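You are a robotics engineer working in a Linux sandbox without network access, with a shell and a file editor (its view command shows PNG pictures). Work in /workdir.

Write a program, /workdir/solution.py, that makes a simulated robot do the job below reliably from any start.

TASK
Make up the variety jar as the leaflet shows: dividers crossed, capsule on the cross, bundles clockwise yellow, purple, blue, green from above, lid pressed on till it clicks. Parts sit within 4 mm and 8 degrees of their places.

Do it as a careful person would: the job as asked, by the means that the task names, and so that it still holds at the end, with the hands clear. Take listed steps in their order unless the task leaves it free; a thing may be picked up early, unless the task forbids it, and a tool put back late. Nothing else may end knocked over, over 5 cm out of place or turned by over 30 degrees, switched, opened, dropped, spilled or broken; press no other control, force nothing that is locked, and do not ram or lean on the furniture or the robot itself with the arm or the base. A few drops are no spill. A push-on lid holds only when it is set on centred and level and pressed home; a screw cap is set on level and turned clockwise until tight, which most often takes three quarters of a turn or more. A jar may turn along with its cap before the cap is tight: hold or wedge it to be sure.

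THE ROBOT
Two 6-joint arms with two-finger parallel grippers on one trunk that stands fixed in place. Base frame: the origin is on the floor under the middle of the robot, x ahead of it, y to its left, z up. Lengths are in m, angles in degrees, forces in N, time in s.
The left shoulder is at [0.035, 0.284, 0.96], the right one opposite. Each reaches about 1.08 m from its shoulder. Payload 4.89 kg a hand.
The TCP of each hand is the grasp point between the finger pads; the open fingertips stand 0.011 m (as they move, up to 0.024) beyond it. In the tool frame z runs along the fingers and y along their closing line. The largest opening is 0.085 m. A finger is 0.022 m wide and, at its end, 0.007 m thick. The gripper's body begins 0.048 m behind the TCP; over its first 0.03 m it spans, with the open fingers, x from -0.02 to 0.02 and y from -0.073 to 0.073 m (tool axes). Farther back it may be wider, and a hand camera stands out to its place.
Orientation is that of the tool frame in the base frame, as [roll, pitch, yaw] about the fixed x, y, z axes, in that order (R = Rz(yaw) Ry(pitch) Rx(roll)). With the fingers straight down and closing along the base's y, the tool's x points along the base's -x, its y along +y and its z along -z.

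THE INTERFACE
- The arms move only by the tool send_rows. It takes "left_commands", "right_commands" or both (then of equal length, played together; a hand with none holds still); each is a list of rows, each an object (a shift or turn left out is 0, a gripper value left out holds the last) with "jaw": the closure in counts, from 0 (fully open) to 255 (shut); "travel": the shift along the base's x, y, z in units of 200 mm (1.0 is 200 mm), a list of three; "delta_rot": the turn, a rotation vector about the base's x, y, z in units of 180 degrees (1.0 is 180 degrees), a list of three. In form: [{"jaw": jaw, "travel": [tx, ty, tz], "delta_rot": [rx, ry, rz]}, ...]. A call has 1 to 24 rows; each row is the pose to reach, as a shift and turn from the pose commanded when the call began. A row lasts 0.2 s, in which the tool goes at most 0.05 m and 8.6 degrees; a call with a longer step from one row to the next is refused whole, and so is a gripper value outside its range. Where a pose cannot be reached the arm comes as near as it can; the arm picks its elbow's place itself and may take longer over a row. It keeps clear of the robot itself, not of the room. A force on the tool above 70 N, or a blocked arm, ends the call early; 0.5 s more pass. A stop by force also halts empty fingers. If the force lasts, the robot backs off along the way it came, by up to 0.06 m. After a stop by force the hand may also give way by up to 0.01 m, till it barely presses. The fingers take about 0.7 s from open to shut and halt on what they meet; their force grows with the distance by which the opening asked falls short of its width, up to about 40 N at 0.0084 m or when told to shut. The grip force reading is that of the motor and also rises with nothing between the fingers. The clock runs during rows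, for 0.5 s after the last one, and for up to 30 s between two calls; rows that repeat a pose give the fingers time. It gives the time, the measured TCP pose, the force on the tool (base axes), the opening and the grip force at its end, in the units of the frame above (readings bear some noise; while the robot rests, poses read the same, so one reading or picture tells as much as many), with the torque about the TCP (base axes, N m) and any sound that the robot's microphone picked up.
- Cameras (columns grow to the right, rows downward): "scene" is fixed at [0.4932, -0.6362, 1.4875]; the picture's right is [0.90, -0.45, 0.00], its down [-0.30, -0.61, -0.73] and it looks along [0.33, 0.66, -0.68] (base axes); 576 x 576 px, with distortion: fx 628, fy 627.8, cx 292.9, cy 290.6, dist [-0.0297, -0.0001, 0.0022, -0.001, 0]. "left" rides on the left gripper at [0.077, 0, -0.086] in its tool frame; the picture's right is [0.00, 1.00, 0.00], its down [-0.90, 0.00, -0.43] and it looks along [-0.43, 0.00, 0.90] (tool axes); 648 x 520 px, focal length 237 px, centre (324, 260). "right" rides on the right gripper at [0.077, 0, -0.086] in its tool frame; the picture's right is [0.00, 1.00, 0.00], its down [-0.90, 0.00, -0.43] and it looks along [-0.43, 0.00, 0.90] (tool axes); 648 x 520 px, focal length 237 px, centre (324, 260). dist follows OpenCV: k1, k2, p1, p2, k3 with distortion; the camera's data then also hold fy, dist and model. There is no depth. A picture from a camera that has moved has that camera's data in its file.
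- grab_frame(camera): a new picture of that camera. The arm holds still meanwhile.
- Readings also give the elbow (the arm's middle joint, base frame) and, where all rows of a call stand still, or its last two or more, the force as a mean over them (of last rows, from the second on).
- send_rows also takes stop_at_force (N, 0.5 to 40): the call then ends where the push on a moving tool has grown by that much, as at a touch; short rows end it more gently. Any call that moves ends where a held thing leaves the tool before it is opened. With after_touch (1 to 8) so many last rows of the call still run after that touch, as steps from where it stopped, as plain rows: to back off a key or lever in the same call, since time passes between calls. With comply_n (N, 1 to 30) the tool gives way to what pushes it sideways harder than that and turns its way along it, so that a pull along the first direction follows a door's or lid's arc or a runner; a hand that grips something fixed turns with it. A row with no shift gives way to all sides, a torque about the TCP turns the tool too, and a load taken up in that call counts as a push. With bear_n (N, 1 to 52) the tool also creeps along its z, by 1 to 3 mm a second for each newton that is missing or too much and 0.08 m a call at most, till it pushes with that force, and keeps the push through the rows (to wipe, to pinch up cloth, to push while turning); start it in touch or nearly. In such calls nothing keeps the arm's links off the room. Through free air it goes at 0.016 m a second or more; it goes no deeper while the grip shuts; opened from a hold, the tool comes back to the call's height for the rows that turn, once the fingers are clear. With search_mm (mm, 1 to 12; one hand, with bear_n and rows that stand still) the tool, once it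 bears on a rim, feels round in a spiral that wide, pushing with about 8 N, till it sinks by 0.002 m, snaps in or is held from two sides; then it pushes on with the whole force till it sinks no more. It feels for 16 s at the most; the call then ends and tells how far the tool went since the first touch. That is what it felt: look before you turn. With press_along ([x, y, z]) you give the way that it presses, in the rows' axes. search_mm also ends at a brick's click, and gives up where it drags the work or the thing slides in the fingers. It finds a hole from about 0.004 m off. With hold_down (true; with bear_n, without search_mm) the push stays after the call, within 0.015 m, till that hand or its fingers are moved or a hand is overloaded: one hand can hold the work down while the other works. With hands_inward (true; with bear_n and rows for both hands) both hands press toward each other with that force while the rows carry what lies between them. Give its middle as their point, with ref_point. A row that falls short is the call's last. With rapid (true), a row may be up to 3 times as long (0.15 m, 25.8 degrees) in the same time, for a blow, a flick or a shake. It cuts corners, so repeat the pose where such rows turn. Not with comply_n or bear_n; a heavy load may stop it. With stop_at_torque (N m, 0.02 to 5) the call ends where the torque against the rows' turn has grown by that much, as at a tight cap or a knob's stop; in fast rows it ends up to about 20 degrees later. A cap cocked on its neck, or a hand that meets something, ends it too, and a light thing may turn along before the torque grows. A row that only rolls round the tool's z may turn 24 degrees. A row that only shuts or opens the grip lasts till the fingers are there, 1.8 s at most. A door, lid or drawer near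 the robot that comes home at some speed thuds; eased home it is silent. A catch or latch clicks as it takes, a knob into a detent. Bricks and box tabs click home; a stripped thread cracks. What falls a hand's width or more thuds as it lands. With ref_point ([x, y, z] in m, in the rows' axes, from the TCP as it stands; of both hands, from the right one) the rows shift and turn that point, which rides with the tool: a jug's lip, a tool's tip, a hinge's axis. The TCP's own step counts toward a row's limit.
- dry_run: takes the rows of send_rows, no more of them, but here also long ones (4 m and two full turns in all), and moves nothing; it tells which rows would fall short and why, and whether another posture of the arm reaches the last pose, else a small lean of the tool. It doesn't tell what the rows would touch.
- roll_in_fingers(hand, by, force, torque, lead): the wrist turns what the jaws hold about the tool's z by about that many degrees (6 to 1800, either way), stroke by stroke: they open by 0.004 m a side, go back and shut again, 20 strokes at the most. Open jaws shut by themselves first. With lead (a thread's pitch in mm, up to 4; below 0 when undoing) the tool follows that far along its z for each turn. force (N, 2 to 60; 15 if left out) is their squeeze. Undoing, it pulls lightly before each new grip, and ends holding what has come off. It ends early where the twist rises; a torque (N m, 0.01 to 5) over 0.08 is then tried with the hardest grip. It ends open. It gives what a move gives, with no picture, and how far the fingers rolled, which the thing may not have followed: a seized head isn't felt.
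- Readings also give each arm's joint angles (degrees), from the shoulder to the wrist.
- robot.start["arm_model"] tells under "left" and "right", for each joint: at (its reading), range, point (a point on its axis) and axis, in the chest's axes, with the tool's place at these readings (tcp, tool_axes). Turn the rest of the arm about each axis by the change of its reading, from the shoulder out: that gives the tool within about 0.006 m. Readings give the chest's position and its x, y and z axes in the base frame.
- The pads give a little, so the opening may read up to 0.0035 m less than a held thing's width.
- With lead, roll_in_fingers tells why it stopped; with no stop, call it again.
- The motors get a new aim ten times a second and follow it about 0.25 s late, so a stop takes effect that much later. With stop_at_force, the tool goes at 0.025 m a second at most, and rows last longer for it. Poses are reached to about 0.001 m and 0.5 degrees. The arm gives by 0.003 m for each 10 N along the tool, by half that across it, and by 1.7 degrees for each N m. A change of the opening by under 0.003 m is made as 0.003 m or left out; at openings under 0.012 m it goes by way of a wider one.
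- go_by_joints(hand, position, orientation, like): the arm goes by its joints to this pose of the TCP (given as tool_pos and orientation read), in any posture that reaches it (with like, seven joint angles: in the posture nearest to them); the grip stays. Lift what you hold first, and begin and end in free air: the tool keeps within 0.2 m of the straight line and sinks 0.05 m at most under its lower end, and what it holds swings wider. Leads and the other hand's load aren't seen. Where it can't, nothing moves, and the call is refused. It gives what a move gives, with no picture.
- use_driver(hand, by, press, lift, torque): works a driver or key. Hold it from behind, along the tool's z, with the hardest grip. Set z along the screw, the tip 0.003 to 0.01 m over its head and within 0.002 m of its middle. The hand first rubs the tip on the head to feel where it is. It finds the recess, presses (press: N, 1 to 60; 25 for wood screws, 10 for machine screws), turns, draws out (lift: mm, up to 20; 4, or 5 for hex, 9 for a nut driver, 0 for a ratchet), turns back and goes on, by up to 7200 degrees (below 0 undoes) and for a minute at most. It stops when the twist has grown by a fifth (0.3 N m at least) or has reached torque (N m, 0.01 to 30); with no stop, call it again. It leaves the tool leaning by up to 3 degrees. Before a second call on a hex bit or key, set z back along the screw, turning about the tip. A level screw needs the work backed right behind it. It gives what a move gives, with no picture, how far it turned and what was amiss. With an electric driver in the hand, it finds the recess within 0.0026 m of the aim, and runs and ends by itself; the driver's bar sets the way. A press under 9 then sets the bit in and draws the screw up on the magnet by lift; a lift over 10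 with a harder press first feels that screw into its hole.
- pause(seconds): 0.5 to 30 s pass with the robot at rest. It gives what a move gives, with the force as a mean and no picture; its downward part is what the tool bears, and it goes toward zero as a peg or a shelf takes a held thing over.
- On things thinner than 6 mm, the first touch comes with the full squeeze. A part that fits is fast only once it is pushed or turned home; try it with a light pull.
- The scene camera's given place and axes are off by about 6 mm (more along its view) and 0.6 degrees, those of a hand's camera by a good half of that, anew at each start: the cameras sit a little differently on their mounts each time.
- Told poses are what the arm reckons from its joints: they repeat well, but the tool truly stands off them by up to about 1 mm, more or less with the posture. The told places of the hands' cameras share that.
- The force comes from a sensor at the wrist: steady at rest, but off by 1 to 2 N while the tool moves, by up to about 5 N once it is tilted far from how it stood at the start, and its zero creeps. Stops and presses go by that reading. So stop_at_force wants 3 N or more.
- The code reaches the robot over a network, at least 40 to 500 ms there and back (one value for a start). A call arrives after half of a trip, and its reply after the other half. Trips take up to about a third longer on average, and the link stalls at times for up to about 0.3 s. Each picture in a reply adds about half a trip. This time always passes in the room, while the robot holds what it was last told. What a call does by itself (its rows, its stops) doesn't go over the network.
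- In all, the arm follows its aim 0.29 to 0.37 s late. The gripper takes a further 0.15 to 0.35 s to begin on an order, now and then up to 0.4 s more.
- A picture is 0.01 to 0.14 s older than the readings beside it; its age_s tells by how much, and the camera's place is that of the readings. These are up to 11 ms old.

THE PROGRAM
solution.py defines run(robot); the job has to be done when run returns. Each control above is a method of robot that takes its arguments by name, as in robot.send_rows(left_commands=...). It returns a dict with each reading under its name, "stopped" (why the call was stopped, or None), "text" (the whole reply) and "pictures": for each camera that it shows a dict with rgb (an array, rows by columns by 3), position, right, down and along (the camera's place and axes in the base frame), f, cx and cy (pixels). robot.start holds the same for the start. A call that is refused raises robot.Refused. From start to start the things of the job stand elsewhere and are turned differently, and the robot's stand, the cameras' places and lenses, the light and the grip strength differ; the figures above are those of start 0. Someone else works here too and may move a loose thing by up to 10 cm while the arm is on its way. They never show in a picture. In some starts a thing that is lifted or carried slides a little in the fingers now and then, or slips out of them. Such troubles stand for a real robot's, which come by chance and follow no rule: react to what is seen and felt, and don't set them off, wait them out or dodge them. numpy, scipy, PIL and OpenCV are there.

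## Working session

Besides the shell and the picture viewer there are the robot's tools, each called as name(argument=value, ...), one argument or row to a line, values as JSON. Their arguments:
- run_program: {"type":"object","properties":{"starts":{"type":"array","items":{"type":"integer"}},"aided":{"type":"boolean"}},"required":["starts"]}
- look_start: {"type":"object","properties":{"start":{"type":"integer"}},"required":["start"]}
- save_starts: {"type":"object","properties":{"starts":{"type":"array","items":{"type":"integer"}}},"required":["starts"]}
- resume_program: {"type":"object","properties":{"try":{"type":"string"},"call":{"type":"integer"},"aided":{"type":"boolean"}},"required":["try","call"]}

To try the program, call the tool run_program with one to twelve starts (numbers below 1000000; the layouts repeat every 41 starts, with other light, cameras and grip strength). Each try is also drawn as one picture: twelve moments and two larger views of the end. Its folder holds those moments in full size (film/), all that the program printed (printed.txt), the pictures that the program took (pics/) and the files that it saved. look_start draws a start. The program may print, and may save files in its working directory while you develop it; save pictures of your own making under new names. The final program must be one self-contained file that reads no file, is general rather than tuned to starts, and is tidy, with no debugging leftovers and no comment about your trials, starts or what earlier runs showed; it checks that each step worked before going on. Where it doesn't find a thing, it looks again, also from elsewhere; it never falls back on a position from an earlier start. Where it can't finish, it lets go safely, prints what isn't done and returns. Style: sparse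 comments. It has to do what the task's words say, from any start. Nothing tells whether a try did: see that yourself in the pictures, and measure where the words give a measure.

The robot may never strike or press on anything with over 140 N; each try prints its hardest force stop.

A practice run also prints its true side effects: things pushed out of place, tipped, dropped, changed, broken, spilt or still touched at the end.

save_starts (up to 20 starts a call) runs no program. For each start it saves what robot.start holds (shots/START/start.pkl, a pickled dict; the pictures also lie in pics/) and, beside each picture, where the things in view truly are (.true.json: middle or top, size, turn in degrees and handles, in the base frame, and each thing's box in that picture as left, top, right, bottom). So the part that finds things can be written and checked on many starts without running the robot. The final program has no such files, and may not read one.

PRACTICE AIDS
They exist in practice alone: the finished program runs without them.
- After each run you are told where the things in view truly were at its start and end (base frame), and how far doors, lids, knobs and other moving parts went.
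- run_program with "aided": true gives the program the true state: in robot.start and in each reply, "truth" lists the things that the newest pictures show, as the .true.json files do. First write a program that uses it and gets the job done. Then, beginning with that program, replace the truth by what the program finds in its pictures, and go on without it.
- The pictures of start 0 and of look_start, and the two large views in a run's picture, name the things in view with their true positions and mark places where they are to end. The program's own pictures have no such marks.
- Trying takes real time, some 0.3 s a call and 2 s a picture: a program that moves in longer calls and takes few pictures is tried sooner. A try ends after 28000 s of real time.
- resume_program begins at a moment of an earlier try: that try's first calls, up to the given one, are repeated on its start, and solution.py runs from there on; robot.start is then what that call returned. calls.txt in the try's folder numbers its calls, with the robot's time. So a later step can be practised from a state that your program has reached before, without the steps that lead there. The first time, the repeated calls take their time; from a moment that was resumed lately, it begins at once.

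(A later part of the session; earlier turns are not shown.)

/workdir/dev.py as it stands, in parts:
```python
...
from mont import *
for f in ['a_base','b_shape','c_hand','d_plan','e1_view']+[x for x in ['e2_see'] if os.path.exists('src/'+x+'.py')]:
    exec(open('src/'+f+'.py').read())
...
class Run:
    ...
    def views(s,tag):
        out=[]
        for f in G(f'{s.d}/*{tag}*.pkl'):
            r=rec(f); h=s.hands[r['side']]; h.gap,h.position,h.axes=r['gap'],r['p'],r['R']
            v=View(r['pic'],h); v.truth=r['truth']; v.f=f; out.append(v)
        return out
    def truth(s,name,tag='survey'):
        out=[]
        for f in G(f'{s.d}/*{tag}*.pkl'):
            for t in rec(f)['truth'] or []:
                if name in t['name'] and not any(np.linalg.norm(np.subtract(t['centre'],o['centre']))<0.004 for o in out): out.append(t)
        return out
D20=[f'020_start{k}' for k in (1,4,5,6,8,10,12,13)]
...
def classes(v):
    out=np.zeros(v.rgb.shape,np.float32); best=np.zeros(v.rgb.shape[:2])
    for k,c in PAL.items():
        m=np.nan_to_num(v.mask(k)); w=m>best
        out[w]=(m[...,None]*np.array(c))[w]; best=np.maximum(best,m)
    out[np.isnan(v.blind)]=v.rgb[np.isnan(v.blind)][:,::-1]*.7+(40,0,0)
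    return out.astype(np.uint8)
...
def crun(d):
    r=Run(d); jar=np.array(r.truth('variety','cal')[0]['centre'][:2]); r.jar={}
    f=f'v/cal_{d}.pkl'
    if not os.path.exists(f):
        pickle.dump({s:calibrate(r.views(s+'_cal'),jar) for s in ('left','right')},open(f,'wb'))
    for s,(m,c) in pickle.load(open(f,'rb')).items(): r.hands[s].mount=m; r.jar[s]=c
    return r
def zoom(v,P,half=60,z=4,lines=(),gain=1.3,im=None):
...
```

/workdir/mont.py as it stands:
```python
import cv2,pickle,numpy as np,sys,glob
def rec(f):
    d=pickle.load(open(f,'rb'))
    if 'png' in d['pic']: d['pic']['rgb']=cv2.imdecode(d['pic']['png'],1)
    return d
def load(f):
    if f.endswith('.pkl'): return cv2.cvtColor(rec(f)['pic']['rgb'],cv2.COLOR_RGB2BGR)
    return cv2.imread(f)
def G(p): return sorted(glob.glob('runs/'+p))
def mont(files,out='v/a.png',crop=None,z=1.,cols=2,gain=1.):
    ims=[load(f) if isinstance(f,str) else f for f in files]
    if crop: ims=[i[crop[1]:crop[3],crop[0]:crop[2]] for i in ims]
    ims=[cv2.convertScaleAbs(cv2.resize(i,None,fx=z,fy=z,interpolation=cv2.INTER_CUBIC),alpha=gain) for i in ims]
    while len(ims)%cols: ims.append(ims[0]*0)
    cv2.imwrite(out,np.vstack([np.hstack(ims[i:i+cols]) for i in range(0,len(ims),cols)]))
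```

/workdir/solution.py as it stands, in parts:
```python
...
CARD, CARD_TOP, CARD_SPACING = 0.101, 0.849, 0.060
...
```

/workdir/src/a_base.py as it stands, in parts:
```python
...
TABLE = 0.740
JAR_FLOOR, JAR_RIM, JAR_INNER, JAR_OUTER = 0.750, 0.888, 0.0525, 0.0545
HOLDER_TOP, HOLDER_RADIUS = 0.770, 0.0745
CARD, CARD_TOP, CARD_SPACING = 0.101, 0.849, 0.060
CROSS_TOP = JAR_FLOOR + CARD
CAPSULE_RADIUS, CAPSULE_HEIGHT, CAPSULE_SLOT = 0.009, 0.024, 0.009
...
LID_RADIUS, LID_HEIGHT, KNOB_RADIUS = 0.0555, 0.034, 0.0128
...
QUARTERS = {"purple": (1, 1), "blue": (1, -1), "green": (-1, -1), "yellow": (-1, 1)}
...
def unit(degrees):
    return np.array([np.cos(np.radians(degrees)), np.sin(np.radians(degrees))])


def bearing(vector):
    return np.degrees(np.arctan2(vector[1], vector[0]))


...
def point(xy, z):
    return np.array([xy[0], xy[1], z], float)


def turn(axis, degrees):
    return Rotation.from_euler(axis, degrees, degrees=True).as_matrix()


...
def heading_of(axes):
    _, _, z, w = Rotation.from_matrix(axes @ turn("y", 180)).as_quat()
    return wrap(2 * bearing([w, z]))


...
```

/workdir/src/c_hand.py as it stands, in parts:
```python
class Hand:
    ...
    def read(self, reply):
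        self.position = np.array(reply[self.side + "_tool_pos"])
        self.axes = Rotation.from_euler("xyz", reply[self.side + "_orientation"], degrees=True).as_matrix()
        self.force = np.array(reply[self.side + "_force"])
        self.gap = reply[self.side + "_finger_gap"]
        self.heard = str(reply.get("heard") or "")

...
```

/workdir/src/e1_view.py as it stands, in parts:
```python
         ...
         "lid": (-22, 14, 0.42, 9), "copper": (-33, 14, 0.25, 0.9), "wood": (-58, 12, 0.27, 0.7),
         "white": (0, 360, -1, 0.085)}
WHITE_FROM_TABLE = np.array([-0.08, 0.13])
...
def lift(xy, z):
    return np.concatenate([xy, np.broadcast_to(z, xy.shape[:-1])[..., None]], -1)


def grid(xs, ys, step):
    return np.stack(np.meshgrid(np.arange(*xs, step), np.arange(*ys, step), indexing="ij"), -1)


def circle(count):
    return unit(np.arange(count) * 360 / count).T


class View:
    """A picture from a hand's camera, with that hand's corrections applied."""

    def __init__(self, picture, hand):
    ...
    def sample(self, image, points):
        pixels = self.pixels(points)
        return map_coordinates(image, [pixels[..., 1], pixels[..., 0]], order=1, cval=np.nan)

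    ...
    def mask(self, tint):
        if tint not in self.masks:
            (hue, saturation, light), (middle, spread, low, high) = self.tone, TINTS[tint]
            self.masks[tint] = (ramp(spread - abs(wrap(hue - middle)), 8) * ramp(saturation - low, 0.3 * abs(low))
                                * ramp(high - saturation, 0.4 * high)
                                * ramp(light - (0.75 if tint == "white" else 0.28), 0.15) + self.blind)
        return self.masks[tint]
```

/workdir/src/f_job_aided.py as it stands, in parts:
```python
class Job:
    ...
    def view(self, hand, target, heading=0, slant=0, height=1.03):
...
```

View /workdir/v/a.png

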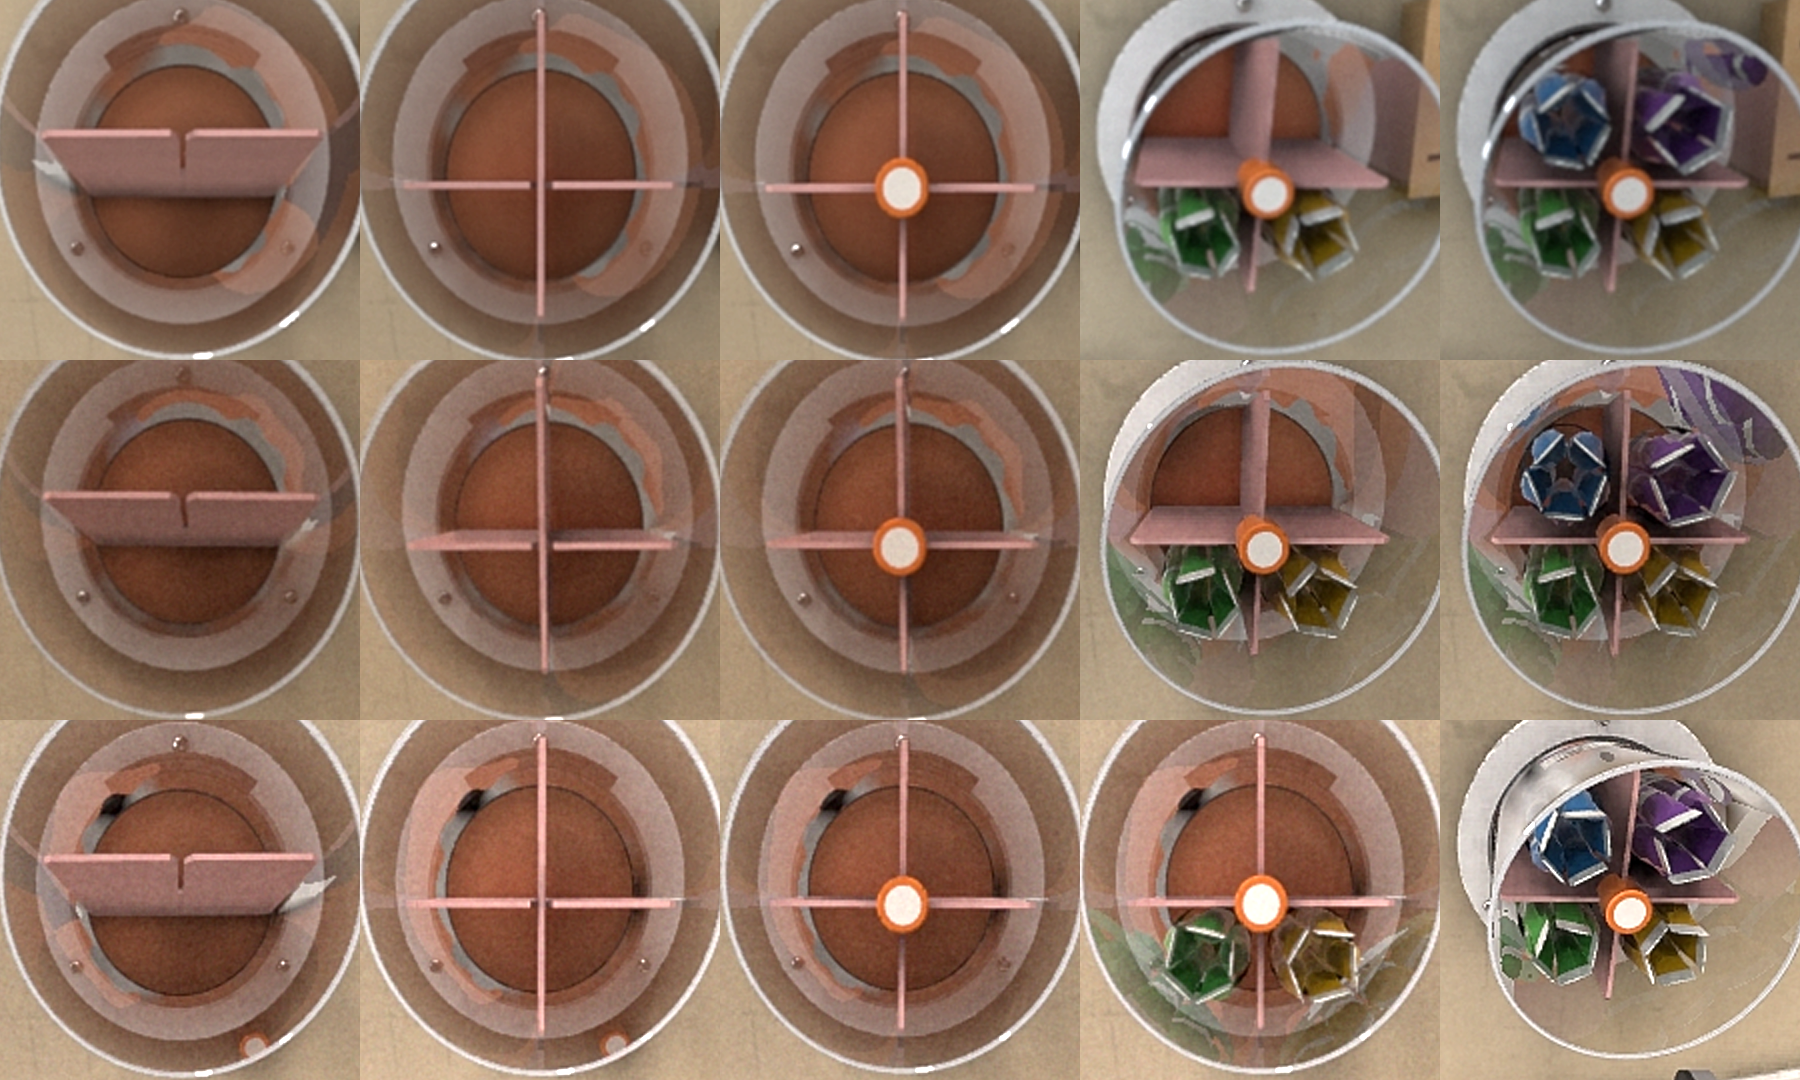

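View /workdir/v/b.png

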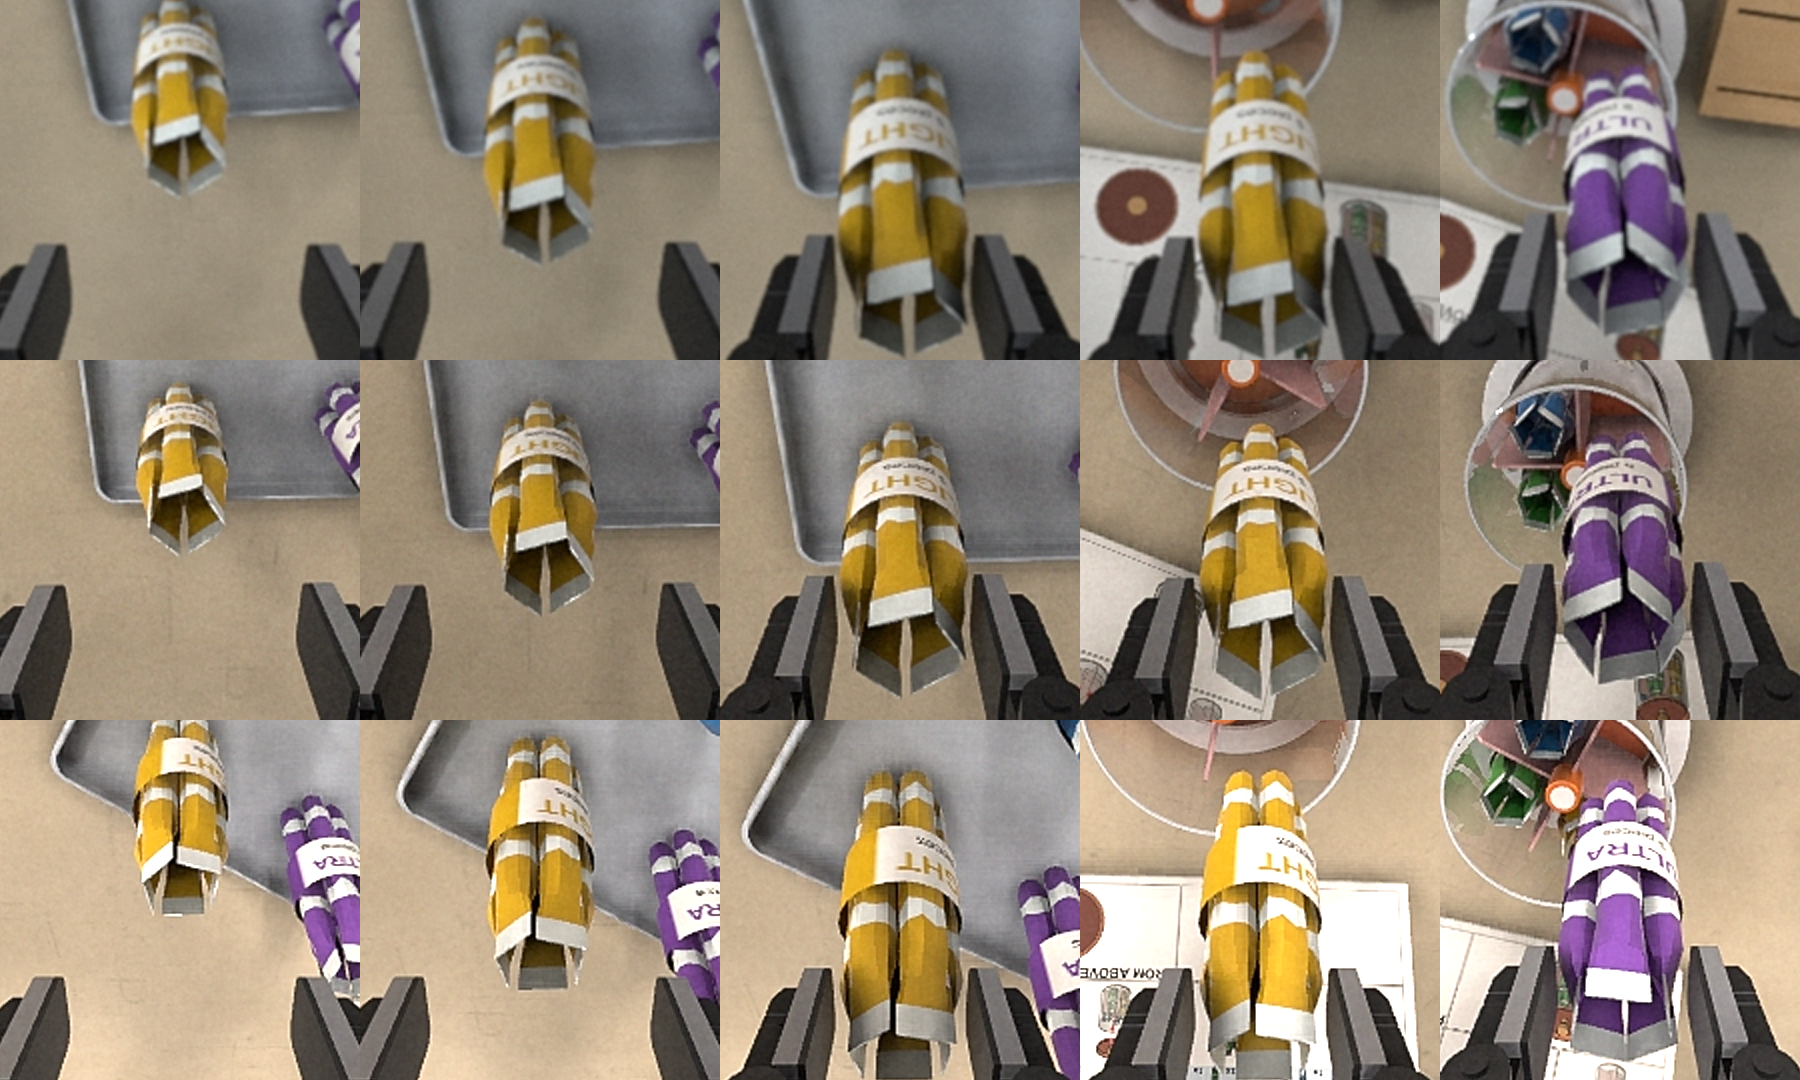

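```bash
cd /workdir && python3 - <<'EOF'
p='src/e1_view.py'; s=open(p).read()
s=s.replace('''"white": (0, 360, -1, 0.085)}''','''"warm": (-42, 22, 0.3, 9), "white": (0, 360, -1, 0.085)}''')
s=s.replace('''def circle(count):
    return unit(np.arange(count) * 360 / count).T
''','''def circle(count):
    return unit(np.arange(count) * 360 / count).T


def rings(*profile, count=8):
    return np.vstack([lift(radius * circle(count if radius else 1), z) for radius, z in profile])
''')
open(p,'w').write(s)
EOF
cat > src/e3_find.py <<'EOF'
# What each thing looks like standing at the origin: a tint, whether it shows, and the points where.
LOOKS = {
    "jar": [("warm", True, rings((0, JAR_FLOOR), (0.03, JAR_FLOOR))),
            ("white", True, rings((0.066, HOLDER_TOP), count=12)),
            ("white", False, rings((0.09, TABLE)))],
    "lid": [("lid", True, rings((0.028, 0.746), (0.044, 0.746))),
            ("wood", True, rings((0.006, TABLE + LID_HEIGHT), count=4)),
            ("white", False, rings((0.066, TABLE)))],
    "capsule": [("white", True, rings((0.002, TABLE + CAPSULE_HEIGHT), count=3)),
                ("warm", True, rings((0.0085, TABLE + CAPSULE_HEIGHT - 0.002))),
                ("orange", True, rings((0.008, 0.758), (0.005, 0.752), count=4)),
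                ("warm", False, rings((0.022, 0.75)))],
    "stand": [("wood", True, rings((0.012, STAND_TOP), (0.045, STAND_TOP))),
              ("warm", False, rings((0.088, 0.755), count=12))],
    **{colour: [(colour, True, rings((0.007, 0.755), (0.007, 0.775), (0.007, 0.795), count=3)),
                (colour, True, rings((0.008, 0.825), (0.008, 0.84), count=4)),
                (colour, False, rings((0.032, 0.84)))] for colour in QUARTERS}}


def likeness(view, name, cells):
    """How much the picture looks as if the thing stood on each cell; NaN where it cannot tell."""
    score = 1.0
    for tint, shows, points in LOOKS[name]:
        values = view.sample(view.mask(tint), lift(cells, 0.0)[:, None] + points)
        known = np.isfinite(values).mean(1)
        share = np.nan_to_num(values).mean(1) / np.where(known > (0.5 if shows else 0), known, np.nan)
        score = score * (share if shows else 1 - share)
    return score


def vote(views, name, cells):
    """The cell that suits the two best views best, and its score."""
    scores = np.sort([np.nan_to_num(likeness(view, name, cells)) for view in views], 0)[-2:].mean(0)
    return cells[scores.argmax()], scores.max(), scores


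def find_leaflet(views):
    """The ends of the leaflet's lower edge."""
    step, half = 0.004, 0.145
    cells = grid((0.8, 1.25), (-0.55, 0.55), step)
    samples = np.array([view.sample(view.mask("white"), lift(cells, TABLE)) for view in views])
    white = np.nan_to_num(samples).sum(0) / np.isfinite(samples).sum(0).clip(1)
    offsets, best = grid((-40, 41), (-40, 41), 1) * step, (0.0, None)
    for yaw in range(-45, 46, 2):
        behind, along = offsets @ unit(yaw), abs(offsets @ unit(yaw + 90))
        kernel = np.sign(behind) * (abs(behind) < 0.016) * (along < half)
        score = cv2.filter2D(white, -1, kernel / (kernel > 0).sum(), borderType=cv2.BORDER_REPLICATE)
        if score.max() > best[0]:
            middle = cells.reshape(-1, 2)[score.argmax()]
            best = score.max(), (middle - half * unit(yaw + 90), middle + half * unit(yaw + 90))
    return best


EOF
sed -i 's/CARD, CARD_TOP, CARD_SPACING = 0.101, 0.849, 0.060/CARD, CARD_TOP, CARD_SPACING, STAND_TOP = 0.101, 0.849, 0.060, 0.770/' src/a_base.py
sed -i "s/\['e2_see'\]/['e2_see','e3_find','e4_fit']/" dev.py
cat > t3.py <<'EOF'
from dev import *
import time
cells=grid((0.62,1.1),(-0.68,0.68),0.004).reshape(-1,2)
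for d in D20:
    r=Run(d); vs=r.views('survey')
    out=[]
    t0=time.time()
    for name,tn in [('jar','variety'),('lid','copper lid'),('capsule','capsule'),('stand','stand')]+[(c,'bundle') for c in QUARTERS]:
        c,s,sc=vote(vs,name,cells)
        T=r.truth(tn) or r.truth(tn,'cal'); e=min(np.linalg.norm(np.array(t['centre'][:2])-c) for t in T)
        far=np.hypot(*(cells-c).T)>0.04
        out.append('%s %.0f %.2f/%.2f'%(name[:3],e*1000,s,sc[far].max()))
    s,(a,b)=find_leaflet(vs)
    print(d[9:],' | '.join(out),'%.2f'%s,a,b,'%.0fs'%(time.time()-t0))
EOF
python3 t3.py
```

```text
1 jar 16 0.79/0.32 | lid 4 0.90/0.10 | cap 4 0.15/0.00 | sta 13 0.52/0.51 | pur 11 0.46/0.07 | blu 4 0.39/0.09 | gre 7 0.44/0.08 | yel 7 0.19/0.03 0.92 [ 0.94 -0.06] [1.   0.22] 7s
4 jar 6 0.72/0.20 | lid 9 0.86/0.14 | cap 5 0.17/0.00 | sta 48 0.48/0.47 | pur 8 0.36/0.04 | blu 9 0.35/0.09 | gre 10 0.35/0.06 | yel 16 0.21/0.02 0.84 [0.96 0.07] [0.97 0.36] 5s
5 jar 7 0.66/0.19 | lid 2 0.90/0.07 | cap 4 0.19/0.00 | sta 27 0.64/0.62 | pur 7 0.61/0.08 | blu 4 0.59/0.17 | gre 5 0.68/0.08 | yel 12 0.27/0.06 0.85 [ 1.   -0.15] [0.99 0.14] 5s
6 jar 11 0.78/0.19 | lid 5 0.88/0.11 | cap 9 0.16/0.00 | sta 41 0.73/0.61 | pur 14 0.42/0.10 | blu 3 0.41/0.09 | gre 7 0.56/0.07 | yel 12 0.35/0.06 0.92 [1.02 0.04] [0.96 0.33] 6s
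8 jar 11 0.79/0.17 | lid 8 1.00/0.15 | cap 6 0.22/0.00 | sta 56 0.57/0.45 | pur 8 0.53/0.07 | blu 4 0.54/0.22 | gre 7 0.56/0.09 | yel 10 0.31/0.01 0.87 [0.98 0.09] [0.96 0.37] 6s
10 jar 12 0.80/0.22 | lid 6 0.89/0.12 | cap 9 0.21/0.00 | sta 58 0.69/0.53 | pur 8 0.57/0.10 | blu 5 0.52/0.06 | gre 10 0.62/0.09 | yel 7 0.33/0.03 0.58 [ 0.94 -0.05] [0.95 0.23] 6s
12 jar 4 0.71/0.16 | lid 5 0.89/0.20 | cap 4 0.25/0.00 | sta 43 0.80/0.69 | pur 4 0.48/0.07 | blu 7 0.43/0.05 | gre 9 0.44/0.08 | yel 10 0.20/0.05 0.92 [0.95 0.03] [0.98 0.31] 5s
13 jar 10 0.78/0.20 | lid 3 0.89/0.08 | cap 7 0.15/0.00 | sta 43 0.71/0.52 | pur 7 0.64/0.15 | blu 8 0.42/0.02 | gre 6 0.69/0.12 | yel 6 0.28/0.03 0.85 [ 0.97 -0.29] [ 1.03 -0.  ] 6s
```

```bash
cd /workdir && python3 -c "
from dev import *
ims=[]
for d in (D20[0],D20[2],D20[3]):
  r=crun(d)
  for tag in ('pre_lid','grip_lid','over_lid','after_lid'):
    v=r.views(tag)[-1]; t=[t for t in v.truth if 'copper lid' in t['name']][0]; P=np.array(t['centre'])
    L=[rings((R,z),count=40)+P-[0,0,0.017] for R,z in ((0.0555,0.013),(0.0128,0.034))]
    ims.append(zoom(v,P,110,2,L if d==D20[0] else [],gain=1.5,im=classes(v) if d==D20[3] else None))
mont(ims,cols=4)
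"
```

```text
(no output)
```

View /workdir/v/a.png

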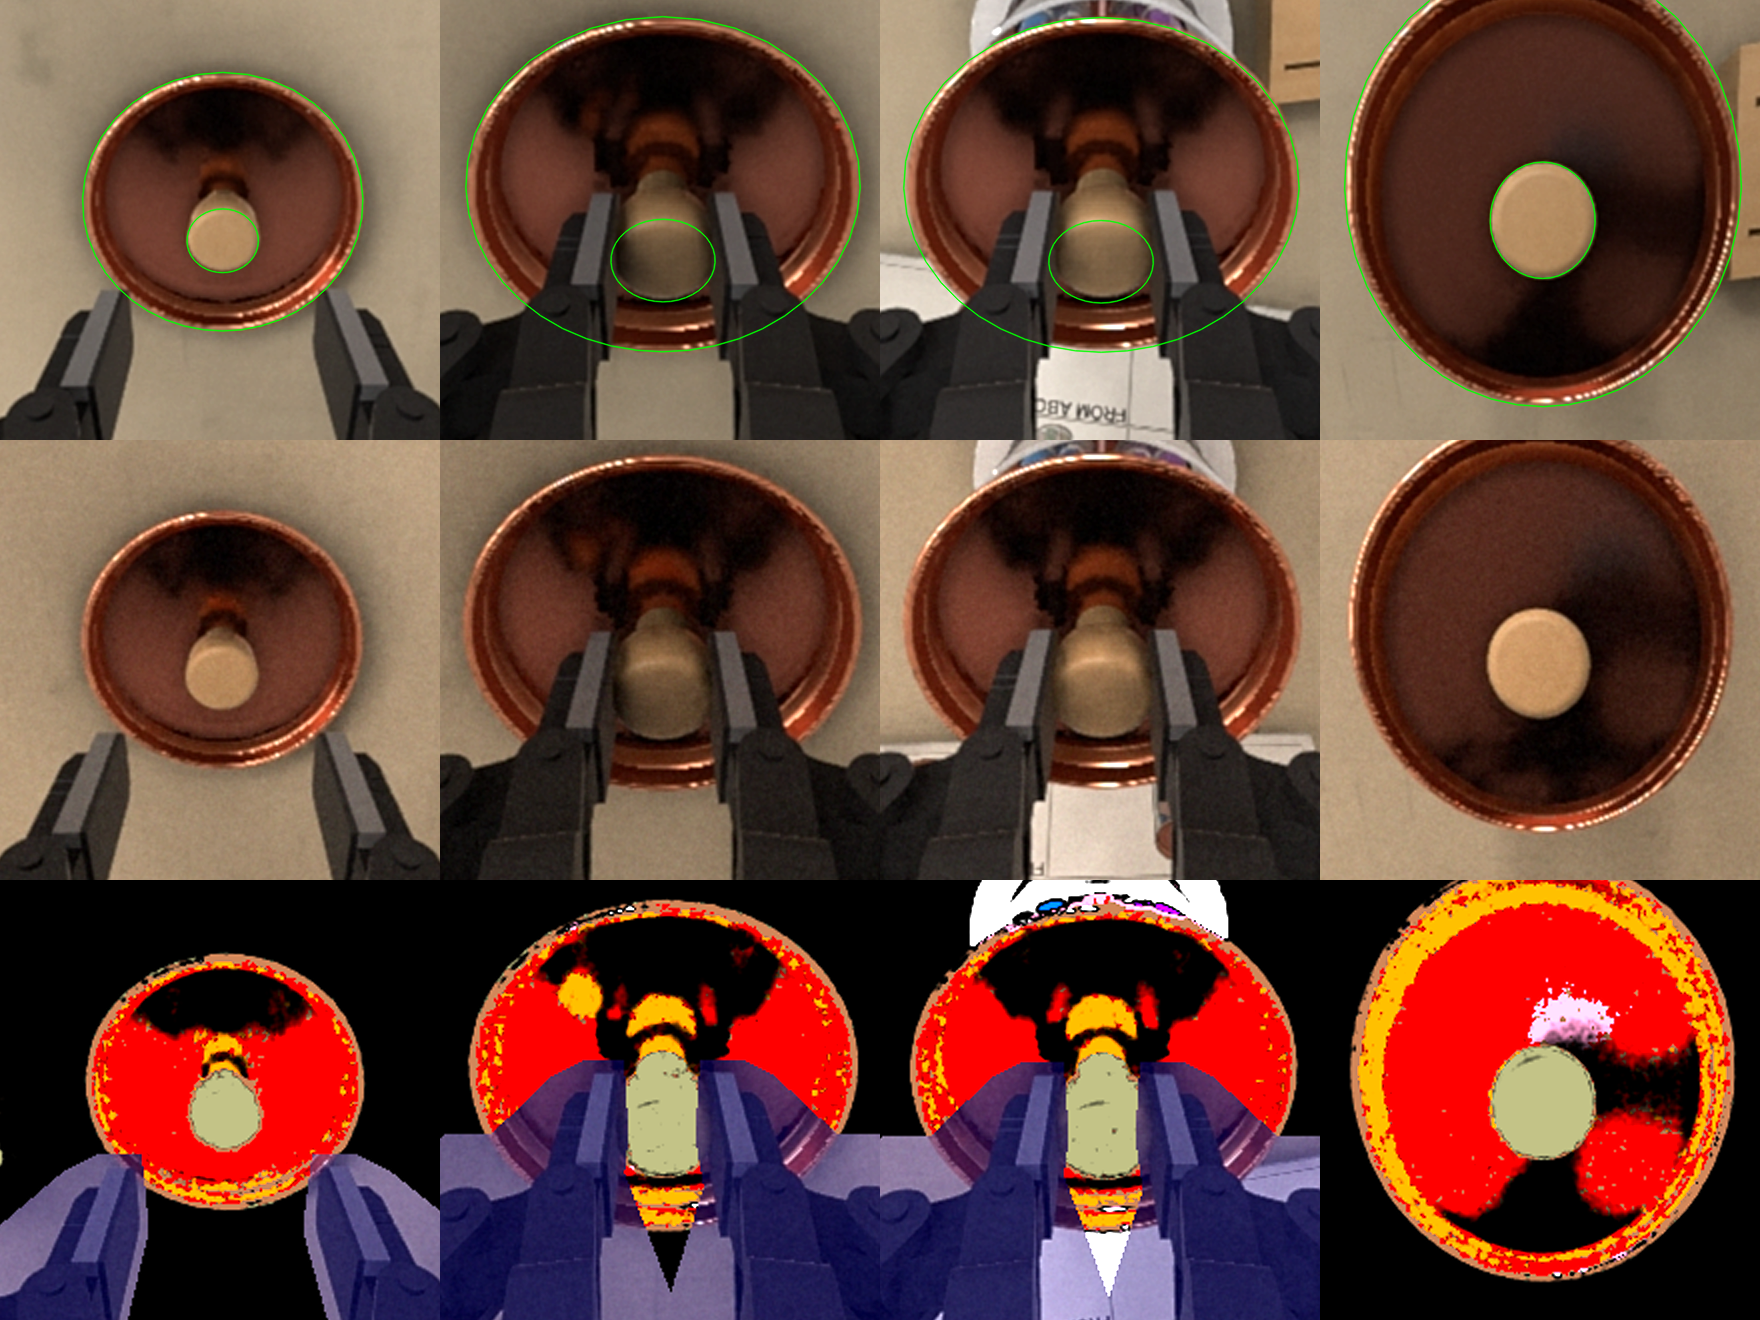

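```bash
cd /workdir && cat > src/e4_fit.py <<'EOF'
# The tint of each round part and its outline, about the middle of its foot.
BUNDLE_OUTLINE = rings((0.014, 0.004), (0.0175, 0.02), (0.018, 0.085), (0.0135, 0.103), count=24)
OUTLINES = {"capsule": ("orange", rings((0.009, 0), (0.009, 0.023), (0.008, 0.024), count=24)),
            "lid": ("warm", rings((0.051, 0), (0.0555, 0.012), count=60)),
            **{colour: (colour, BUNDLE_OUTLINE) for colour in QUARTERS}}
FAN = circle(72)


def patch_reach(view, tint, points, margin):
    """How far the tint reaches in each direction of the picture, within a margin round the points."""
    zoom, pixels = 3, view.pixels(points)
    low = np.clip(pixels.min(0) - margin - 2, 0, None).astype(int)
    high = np.clip(pixels.max(0) + margin + 3, 0, None).astype(int)
    window = np.nan_to_num(view.mask(tint)[low[1]:high[1], low[0]:high[0]])
    if min(window.shape) < 3:
        return None
    window = cv2.resize(window, None, fx=zoom, fy=zoom) > 0.5
    gate = np.zeros(window.shape, np.uint8)
    hull = cv2.convexHull(((pixels - low + 0.5) * zoom).astype(np.int32))
    cv2.fillConvexPoly(gate, hull, 1)
    cv2.polylines(gate, [hull], True, 1, int(2 * margin * zoom))
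    count, labels, stats, _ = cv2.connectedComponentsWithStats(gate * window)
    areas = stats[1:, cv2.CC_STAT_AREA]
    if count < 2 or areas.max() < 8 * zoom ** 2:
        return None
    kept = np.r_[False, areas > 0.04 * areas.max()][labels].astype(np.uint8)
    edge = (cv2.convexHull(cv2.findNonZero(kept))[:, 0] + 0.5) / zoom - 0.5 + low
    return (edge @ FAN.T).max(0)


def fit_outline(views, tint, shape, start, spread, margins=(8, 4, 2.5)):
    """Fits the outline of the convex `shape(x)` to the tint's patch; gives x and the mean miss in pixels."""
    start, x = np.array(start, float), np.zeros(len(start) + 1)

    def misses(x):
        points = shape(start + x[:-1] * spread)
        return np.concatenate([((view.pixels(points) @ FAN.T).max(0) + x[-1] - reach)[shown] / 0.6
                               for view, reach, shown in patches] + [2 * x])

    for margin in margins:
        points, patches = shape(start + x[:-1] * spread), []
        for view in views:
            reach, pixels = patch_reach(view, tint, points, margin), view.pixels(points)
            beyond = pixels[(pixels @ FAN.T).argmax(0)] + 2 * FAN
            shown = np.isfinite(map_coordinates(view.blind, beyond.T[::-1], order=1, cval=np.nan))
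            if reach is not None and shown.sum() >= 12:
                patches.append((view, reach, shown))
        if not patches:
            return start, np.inf
        fit = least_squares(misses, x, loss="soft_l1", diff_step=1e-3)
        x = fit.x
    return start + x[:-1] * spread, 0.6 * abs(fit.fun[:-len(x)]).mean() + max(0, abs(x[-1]) - 1)


def fit_round(views, name, foot, spread):
    """Where the foot of an upright round part is."""
    tint, outline = OUTLINES[name]
    return fit_outline(views, tint, lambda x: x + outline, foot, spread)


def card_points(x, across, down):
    """Points on a card whose top edge has its middle at x[:3], and which has the yaw x[3] and the lean x[4]."""
    return x[:3] + np.c_[across, np.zeros(len(down)), np.negative(down)] @ (turn("z", x[3]) @ turn("x", x[4])).T


def fit_card(views, card):
    def shape(x):
        face = card_points(x, np.array([-1, 1, -1, 1]) * CARD / 2, [0, 0] + 2 * [CARD_TOP - STAND_TOP + 0.002])
        return np.vstack([face + side * point(0.001 * unit(x[3] + 90), 0) for side in (-1, 1)])
    return fit_outline(views, "pink", shape, card, np.array([0.01, 0.01, 0.0002, 10, 1.5]), (14, 6, 3))


EOF
cat > t4.py <<'EOF'
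from dev import *
rng=np.random.default_rng(0)
def colour(v,t):
    return max(QUARTERS,key=lambda c:np.nansum(v.sample(v.mask(c),rings((.007,.76),(.007,.83),(.007,.84))+point(t['centre'],0))))
import collections
E=collections.defaultdict(list)
for d in D20:
    r=crun(d)
    for tag in ('pre_','low_','grip_','over_'):
        for v in r.views(tag):
            name=v.f.split('_')[-1][:-4]
            if name in('first','second'): continue
            t=min(v.truth,key=lambda t:np.linalg.norm(np.array(t['centre'][:2])-v.tool[:2])+(0 if any(k in t['name'] for k in ('capsule','bundle','copper lid')) else 1)+abs(t['foot_top_z'][1]-v.tool[2])*.3)
            if name in QUARTERS: name=colour(v,t)
            foot=point(t['centre'],t['foot_top_z'][0])
            x,q=fit_round([v],name,foot+point(rng.normal(0,.002,2),0),np.array([.01,.01,.01 if tag=='over_' else .0002]))
            e=turn('z',-heading_of(v.tool_axes))@(x-foot)*1000
            E[name,tag].append(np.r_[e,q])
for k in sorted(E):
    a=np.array(E[k]); print(k,len(a),'mean',a.mean(0),'sd',a.std(0),'max',abs(a).max(0))
EOF
time python3 t4.py
```

```text
('blue', 'grip_') 7 mean [ 7.35 -0.22 -0.04 11.6 ] sd [2.11 0.74 0.01 3.47] max [ 9.62  1.36  0.05 13.79]
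('blue', 'low_') 7 mean [ 6.07 -0.3  -0.03  9.4 ] sd [1.99 0.84 0.01 3.02] max [ 8.26  1.6   0.04 11.86]
('blue', 'over_') 2 mean [ 103.44   -0.78 -132.54    0.89] sd [7.66 3.81 6.08 0.35] max [111.09   4.59 138.62   1.25]
('blue', 'pre_') 7 mean [ 5.95 -0.25 -0.02  8.49] sd [1.35 0.86 0.   0.79] max [8.12 1.38 0.02 9.78]
('capsule', 'grip_') 9 mean [-4.66 -0.08 -0.02  6.34] sd [2.35 0.62 0.01 3.14] max [8.06 1.41 0.03 8.75]
('capsule', 'low_') 9 mean [-0.21  0.76 -0.01  1.21] sd [2.28 2.26 0.01 1.05] max [5.31 7.02 0.02 4.01]
('capsule', 'over_') 8 mean [ 26.51  -0.58 -45.31   1.25] sd [4.65 0.88 9.37 0.62] max [33.12  1.85 56.59  2.77]
('capsule', 'pre_') 9 mean [-1.23 -0.09 -0.01  1.88] sd [1.01 0.48 0.   0.89] max [3.77 0.71 0.01 3.41]
('green', 'grip_') 7 mean [ 1.72 -0.56 -0.01  3.44] sd [2.65 0.78 0.01 3.57] max [ 7.99  1.86  0.04 11.8 ]
('green', 'low_') 7 mean [ 3.52 -0.7  -0.03  5.52] sd [2.49 0.94 0.01 3.02] max [6.15 2.27 0.03 8.75]
('green', 'over_') 5 mean [ 4.22 -1.14 -4.82  1.14] sd [1.21 1.27 1.11 0.22] max [5.88 3.06 6.23 1.41]
('green', 'pre_') 7 mean [ 3.5  -0.57 -0.02  5.07] sd [1.72 0.8  0.   1.84] max [5.4  1.76 0.02 7.13]
('lid', 'grip_') 7 mean [ 0.02 -0.06  0.01  0.22] sd [0.43 0.4  0.   0.08] max [0.73 0.84 0.02 0.4 ]
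('lid', 'low_') 7 mean [-0.04  0.47  0.01  0.23] sd [0.42 0.55 0.   0.03] max [0.59 1.23 0.01 0.26]
('lid', 'over_') 7 mean [-0.83  1.25  3.48  0.92] sd [1.41 1.83 4.49 0.51] max [ 3.35  4.53 11.55  1.71]
('lid', 'pre_') 7 mean [0.02 0.42 0.01 0.26] sd [0.44 0.53 0.   0.05] max [0.74 1.23 0.01 0.35]
('purple', 'grip_') 7 mean [ 2.93  0.47 -0.04  8.27] sd [3.78 1.69 0.01 3.1 ] max [ 8.66  3.33  0.06 12.52]
('purple', 'low_') 7 mean [ 3.2  -0.06 -0.03  5.86] sd [2.52 0.81 0.01 3.48] max [ 6.97  1.17  0.05 11.57]
('purple', 'over_') 18 mean [-1.03  0.34  1.15   inf] sd [5.44 1.82 4.77  nan] max [11.31  3.15 10.16   inf]
('purple', 'pre_') 7 mean [ 4.41  0.04 -0.02  6.35] sd [2.81 1.2  0.01 2.77] max [9.03 1.76 0.03 9.99]
('yellow', 'grip_') 8 mean [ 3.37 -0.05 -0.07  9.03] sd [4.4  0.75 0.1  4.15] max [11.03  1.18  0.31 15.19]
('yellow', 'low_') 8 mean [ 4.77 -0.34 -0.04  7.81] sd [2.75 1.01 0.01 3.49] max [ 9.2   1.59  0.05 11.89]
('yellow', 'over_') 4 mean [ 3.29  0.01 -4.31  1.09] sd [2.87 1.02 1.43 0.14] max [7.67 1.42 6.55 1.29]
('yellow', 'pre_') 8 mean [ 5.63 -0.29 -0.03  8.38] sd [1.93 1.13 0.01 2.64] max [ 7.62  1.69  0.05 12.37]
real	0m22.406s
user	0m20.718s
sys	0m2.083s
```

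```bash
cd /workdir && sed -i 's/, diff_step=1e-3//' src/e4_fit.py && cat >> dev.py <<'EOF'
def hull3(v,P):
    px=v.pixels(P); return P[cv2.convexHull(px.astype(np.float32),returnPoints=False)[:,0]]
def colour(v,t):
    return max(QUARTERS,key=lambda c:np.nansum(v.sample(v.mask(c),rings((.007,.76),(.007,.83),(.007,.84))+point(t['centre'],0))))
def target(v):
    name=v.f.split('_')[-1][:-4]
    key={'capsule':'capsule','lid':'copper lid'}.get(name,'bundle')
    t=min([t for t in v.truth if key in t['name']],key=lambda t:np.linalg.norm(point(t['centre'],t['foot_top_z'][1])-v.tool))
    if name in QUARTERS: name=max(QUARTERS,key=lambda c:np.nansum(v.sample(v.mask(c),rings((.007,.02),(.007,.085),(.007,.095))+point(t['centre'],t['foot_top_z'][0]))))
    return name,point(t['centre'],t['foot_top_z'][0]),t
EOF
python3 -c "
from dev import *
ims=[]
r=crun(D20[2])
for tag in ('pre_capsule','pre_purple','pre_blue','low_green','grip_yellow'):
    v=r.views(tag)[-1]; n,foot,t=target(v); print(n,foot,t['foot_top_z'])
    x,q=fit_round([v],n,foot,np.array([.01,.01,.0002])); print(x-foot,q)
    ims.append((v,n,foot,x))
mont([zoom(v,foot+[0,0,.06*(n!='capsule')],80,2,[hull3(v,foot+OUTLINES[n][1])]) for v,n,foot,x in ims]+[zoom(v,foot+[0,0,.06*(n!='capsule')],80,2,[hull3(v,x+OUTLINES[n][1])],im=cv2.cvtColor((np.nan_to_num(v.mask(OUTLINES[n][0]),nan=.3)*190).astype(np.uint8),8)) for v,n,foot,x in ims],cols=5)
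"
```

```text
capsule [0.72 0.16 0.74] [0.74, 0.764]
[-0. -0. -0.] 1.5028482213569605
yellow [ 0.81 -0.41  0.74] [0.744, 0.854]
[ 0.01  0.   -0.  ] 8.916818031345175
green [ 0.72 -0.32  0.74] [0.744, 0.854]
[ 0.  0. -0.] 6.157584512594957
blue [ 0.72 -0.41  0.74] [0.744, 0.854]
[ 0.01  0.   -0.  ] 10.299775567462397
purple [ 0.81 -0.32  0.74] [0.744, 0.854]
[ 0.01  0.   -0.  ] 12.511481109219334
```

View /workdir/v/a.png

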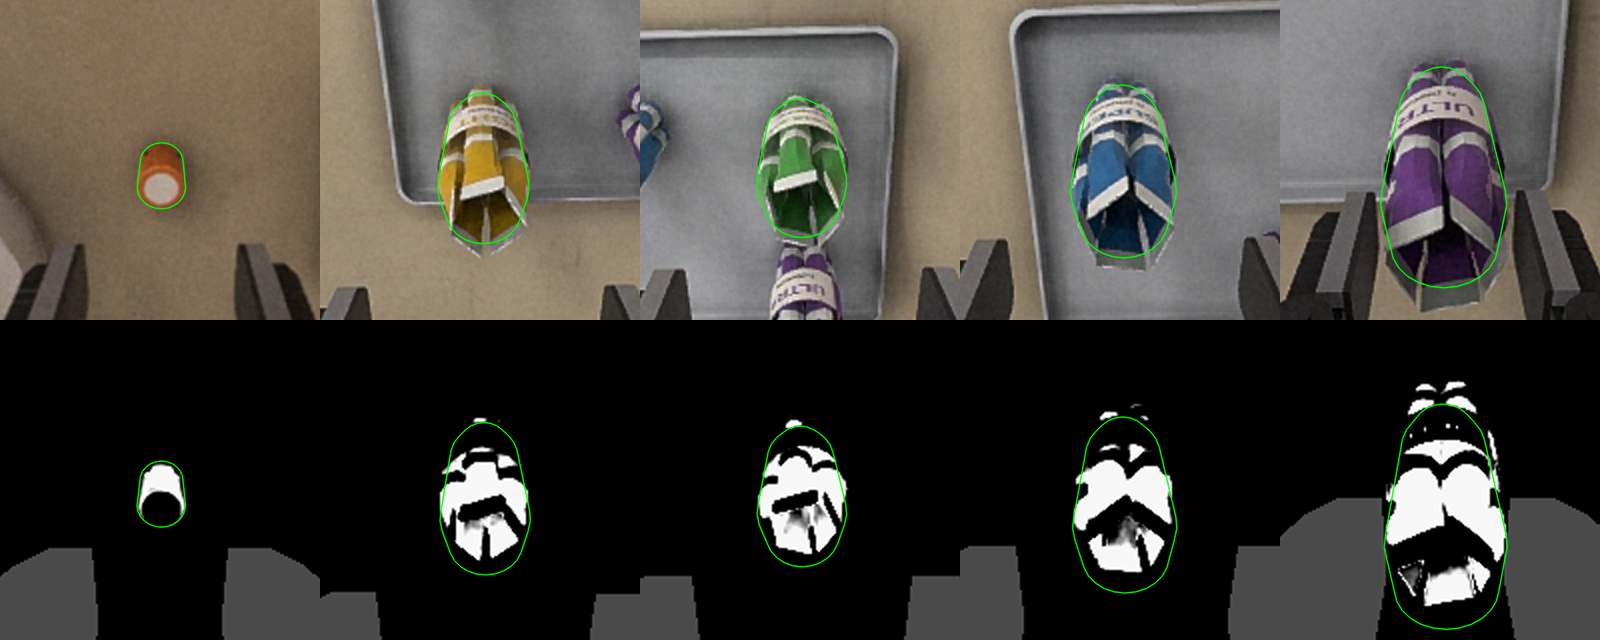

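```bash
cd /workdir && grep -ho "SLIP.*" runs/0*/printed.txt | sort | uniq | head -40; python3 - <<'EOF'
p='src/e4_fit.py'; s=open(p).read()
s=s.replace("np.r_[False, areas > 0.04 * areas.max()]","np.r_[False, areas > 4 * zoom ** 2]")
s=s.replace('''("orange", rings((0.009, 0), (0.009, 0.023), (0.008, 0.024), count=24))''','''("grey", rings((0.0065, CAPSULE_HEIGHT), count=24))''')
s=s.replace('''lambda x: x + outline, foot, spread)''','''lambda x: x + outline, foot, spread, (3, 2) if tint == "grey" else (8, 4, 2.5))''')
s=s.replace("margins=(8, 4, 2.5)","margins")
s=s.replace("rings((0.014, 0.004), (0.0175, 0.02), (0.018, 0.085), (0.0135, 0.103), count=24)","rings((0.018, 0.014), (0.018, 0.085), (0.0135, 0.103), count=24)")
open(p,'w').write(s)
p='src/e1_view.py'; s=open(p).read()
s=s.replace('''"white": (0, 360, -1, 0.085)}''','''"white": (0, 360, -1, 0.085), "grey": (0, 360, -1, 0.3)}''')
s=s.replace('''(0.75 if tint == "white" else 0.28), 0.15)''','''(0.75 if tint == "white" else 0.2), 0.1)''')
open(p,'w').write(s)
EOF
cat > t4.py <<'EOF'
from dev import *
rng=np.random.default_rng(0)
import collections
E=collections.defaultdict(list)
for d in D20:
    r=crun(d)
    for tag in ('pre_','low_','grip_'):
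        for v in r.views(tag):
            name=v.f.split('_')[-1][:-4]
            if name in('first','second','lid'): continue
            name,foot,t=target(v)
            x,q=fit_round([v],name,foot+point(rng.normal(0,.0007 if name=='capsule' else .002,2),0),np.array([.01,.01,.01 if tag=='over_' else .0002]))
            e=turn('z',-heading_of(v.tool_axes))@(x-foot)*1000
            E[name,tag].append(np.r_[e[:2],q])
for k in sorted(E):
    a=np.array(E[k]); print(k,len(a),'mean',a.mean(0),'sd',a.std(0),'max',abs(a).max(0))
EOF
time python3 t4.py
```

```text
SLIP capsule [-0.4 -0.4  3.1] 0 0.0176
SLIP first [ -62.3 -117.   126.4] 0 0.0
SLIP green [0.1 0.7 4.1] 0 0.0372
SLIP green [0.9 0.4 4. ] 0 0.0372
SLIP lid [-0.7  0.2 -4.3] 0 0.0251
SLIP lid [-10.   26.4 179.7] 0 0.0
SLIP purple [-0.5  0.   5.3] 1 0.0372
SLIP second [ 1.2 -0.3 11.3] 179 0.002
SLIP yellow [-0.1 -0.3  4.9] 0 0.0371
('blue', 'grip_') 7 mean [ 0.92 -0.35  2.6 ] sd [1.37 0.67 0.93] max [3.31 1.26 4.35]
('blue', 'low_') 7 mean [ 1.7  -0.48  3.23] sd [0.97 0.74 0.72] max [2.93 1.73 4.01]
('blue', 'pre_') 7 mean [ 4.26 -0.16  6.11] sd [2.91 0.99 3.02] max [8.18 1.72 9.47]
('capsule', 'grip_') 9 mean [0.57 0.1  0.69] sd [0.79 0.68 0.36] max [1.71 1.12 1.12]
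('capsule', 'low_') 9 mean [ 0.37 -0.11  0.67] sd [0.41 0.53 0.51] max [1.08 1.07 1.26]
('capsule', 'pre_') 9 mean [1.12 0.21 0.93] sd [0.61 0.66 0.45] max [1.99 1.17 1.27]
('green', 'grip_') 7 mean [-0.52 -0.45  1.14] sd [1.09 0.61 0.16] max [2.12 1.45 1.43]
('green', 'low_') 7 mean [ 0.36 -0.47  1.35] sd [1.14 1.   0.59] max [1.76 2.19 2.62]
('green', 'pre_') 7 mean [ 1.72 -0.48  2.74] sd [1.97 0.86 2.23] max [6.32 1.86 8.13]
('purple', 'grip_') 7 mean [-1.59 -0.29  1.05] sd [0.64 1.09 0.17] max [2.57 2.18 1.21]
('purple', 'low_') 7 mean [-0.94 -0.19  1.08] sd [1.07 0.79 0.42] max [2.17 1.52 2.02]
('purple', 'pre_') 7 mean [0.74 0.03 2.49] sd [1.93 0.82 1.89] max [4.7  1.6  6.34]
('yellow', 'grip_') 8 mean [-1.07 -0.01  1.71] sd [1.92 0.72 0.44] max [4.64 1.09 2.67]
('yellow', 'low_') 8 mean [ 0.69 -0.26  2.88] sd [1.82 1.08 0.92] max [2.79 1.63 3.97]
('yellow', 'pre_') 8 mean [ 3.11 -0.59  5.34] sd [2.81 1.13 2.83] max [7.57 2.42 9.45]
real	0m13.858s
user	0m12.970s
sys	0m1.218s
```

```bash
cd /workdir && cat > t5.py <<'EOF'
from dev import *
rng=np.random.default_rng(0)
rows=[];ims=[]
for d in D20:
    r=crun(d)
    for tag in ('pre_','low_','survey0'):
        for v in r.views(tag):
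            for t in v.truth:
                if 'bundle' not in t['name'] or abs(t['foot_top_z'][0]-.744)>.001: continue
                foot=point(t['centre'],.744); off=(foot-v.eye)[:2]; h=v.eye[2]-.854
                sl=np.degrees(np.arctan(np.hypot(*off)/h))
                if sl>22 or h<0.09: continue
                name=colour(v,t)
                x,q=fit_round([v],name,foot+point(rng.normal(0,.002,2),0),np.array([.01,.01,.0002]))
                e=turn('z',-bearing(off))@(x-foot)*1000
                rows.append((sl,h,name,e[:2],q))
                if h<0.2: ims.append((sl,zoom(v,foot+[0,0,.09],45,3,[hull3(v,x+OUTLINES[name][1])]),zoom(v,foot+[0,0,.09],45,3,[hull3(v,x+OUTLINES[name][1])],im=cv2.cvtColor((np.nan_to_num(v.mask(name),nan=.3)*190).astype(np.uint8),8))))
for x in sorted(rows,key=lambda x:(x[1]>.2,x[0])): print('%.0f %.2f'%x[:2],x[2],x[3],'%.2f'%x[4])
ims.sort(key=lambda x:x[0]); ims=ims[:12]
mont([i[1] for i in ims[:6]]+[i[2] for i in ims[:6]]+[i[1] for i in ims[6:]]+[i[2] for i in ims[6:]],cols=6)
EOF
python3 t5.py
```

```text
1 0.14 blue [0.73 0.17] 1.88
1 0.11 blue [ 0.61 -0.11] 2.26
3 0.14 blue [0.82 0.19] 4.07
4 0.11 blue [-0.27  0.97] 3.48
4 0.14 blue [-1.15 -0.51] 3.27
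5 0.12 blue [-1.26 -0.26] 3.52
6 0.11 blue [-0.52 -0.74] 3.26
6 0.14 blue [-1.12 -0.86] 2.55
6 0.15 blue [ 1.66 -0.19] 1.82
7 0.09 blue [-1.18  0.03] 3.08
8 0.11 blue [-0.71 -0.71] 2.43
8 0.12 blue [ 2.53 -0.11] 2.23
14 0.14 blue [ 2.68 -1.15] 4.07
17 0.11 blue [ 1.9  -0.67] 3.36
21 0.14 green [-2.31 -0.38] 1.68
3 0.33 blue [-2.73  0.39] 2.19
9 0.33 green [0.7  0.67] 0.89
10 0.33 blue [ 1.7  -1.37] 2.96
17 0.33 green [-0.47  0.69] 0.63
18 0.33 yellow [5.71 0.43] 5.23
21 0.33 purple [6.41 0.06] 3.78
21 0.33 yellow [ 7.24 -0.29] 5.49
```

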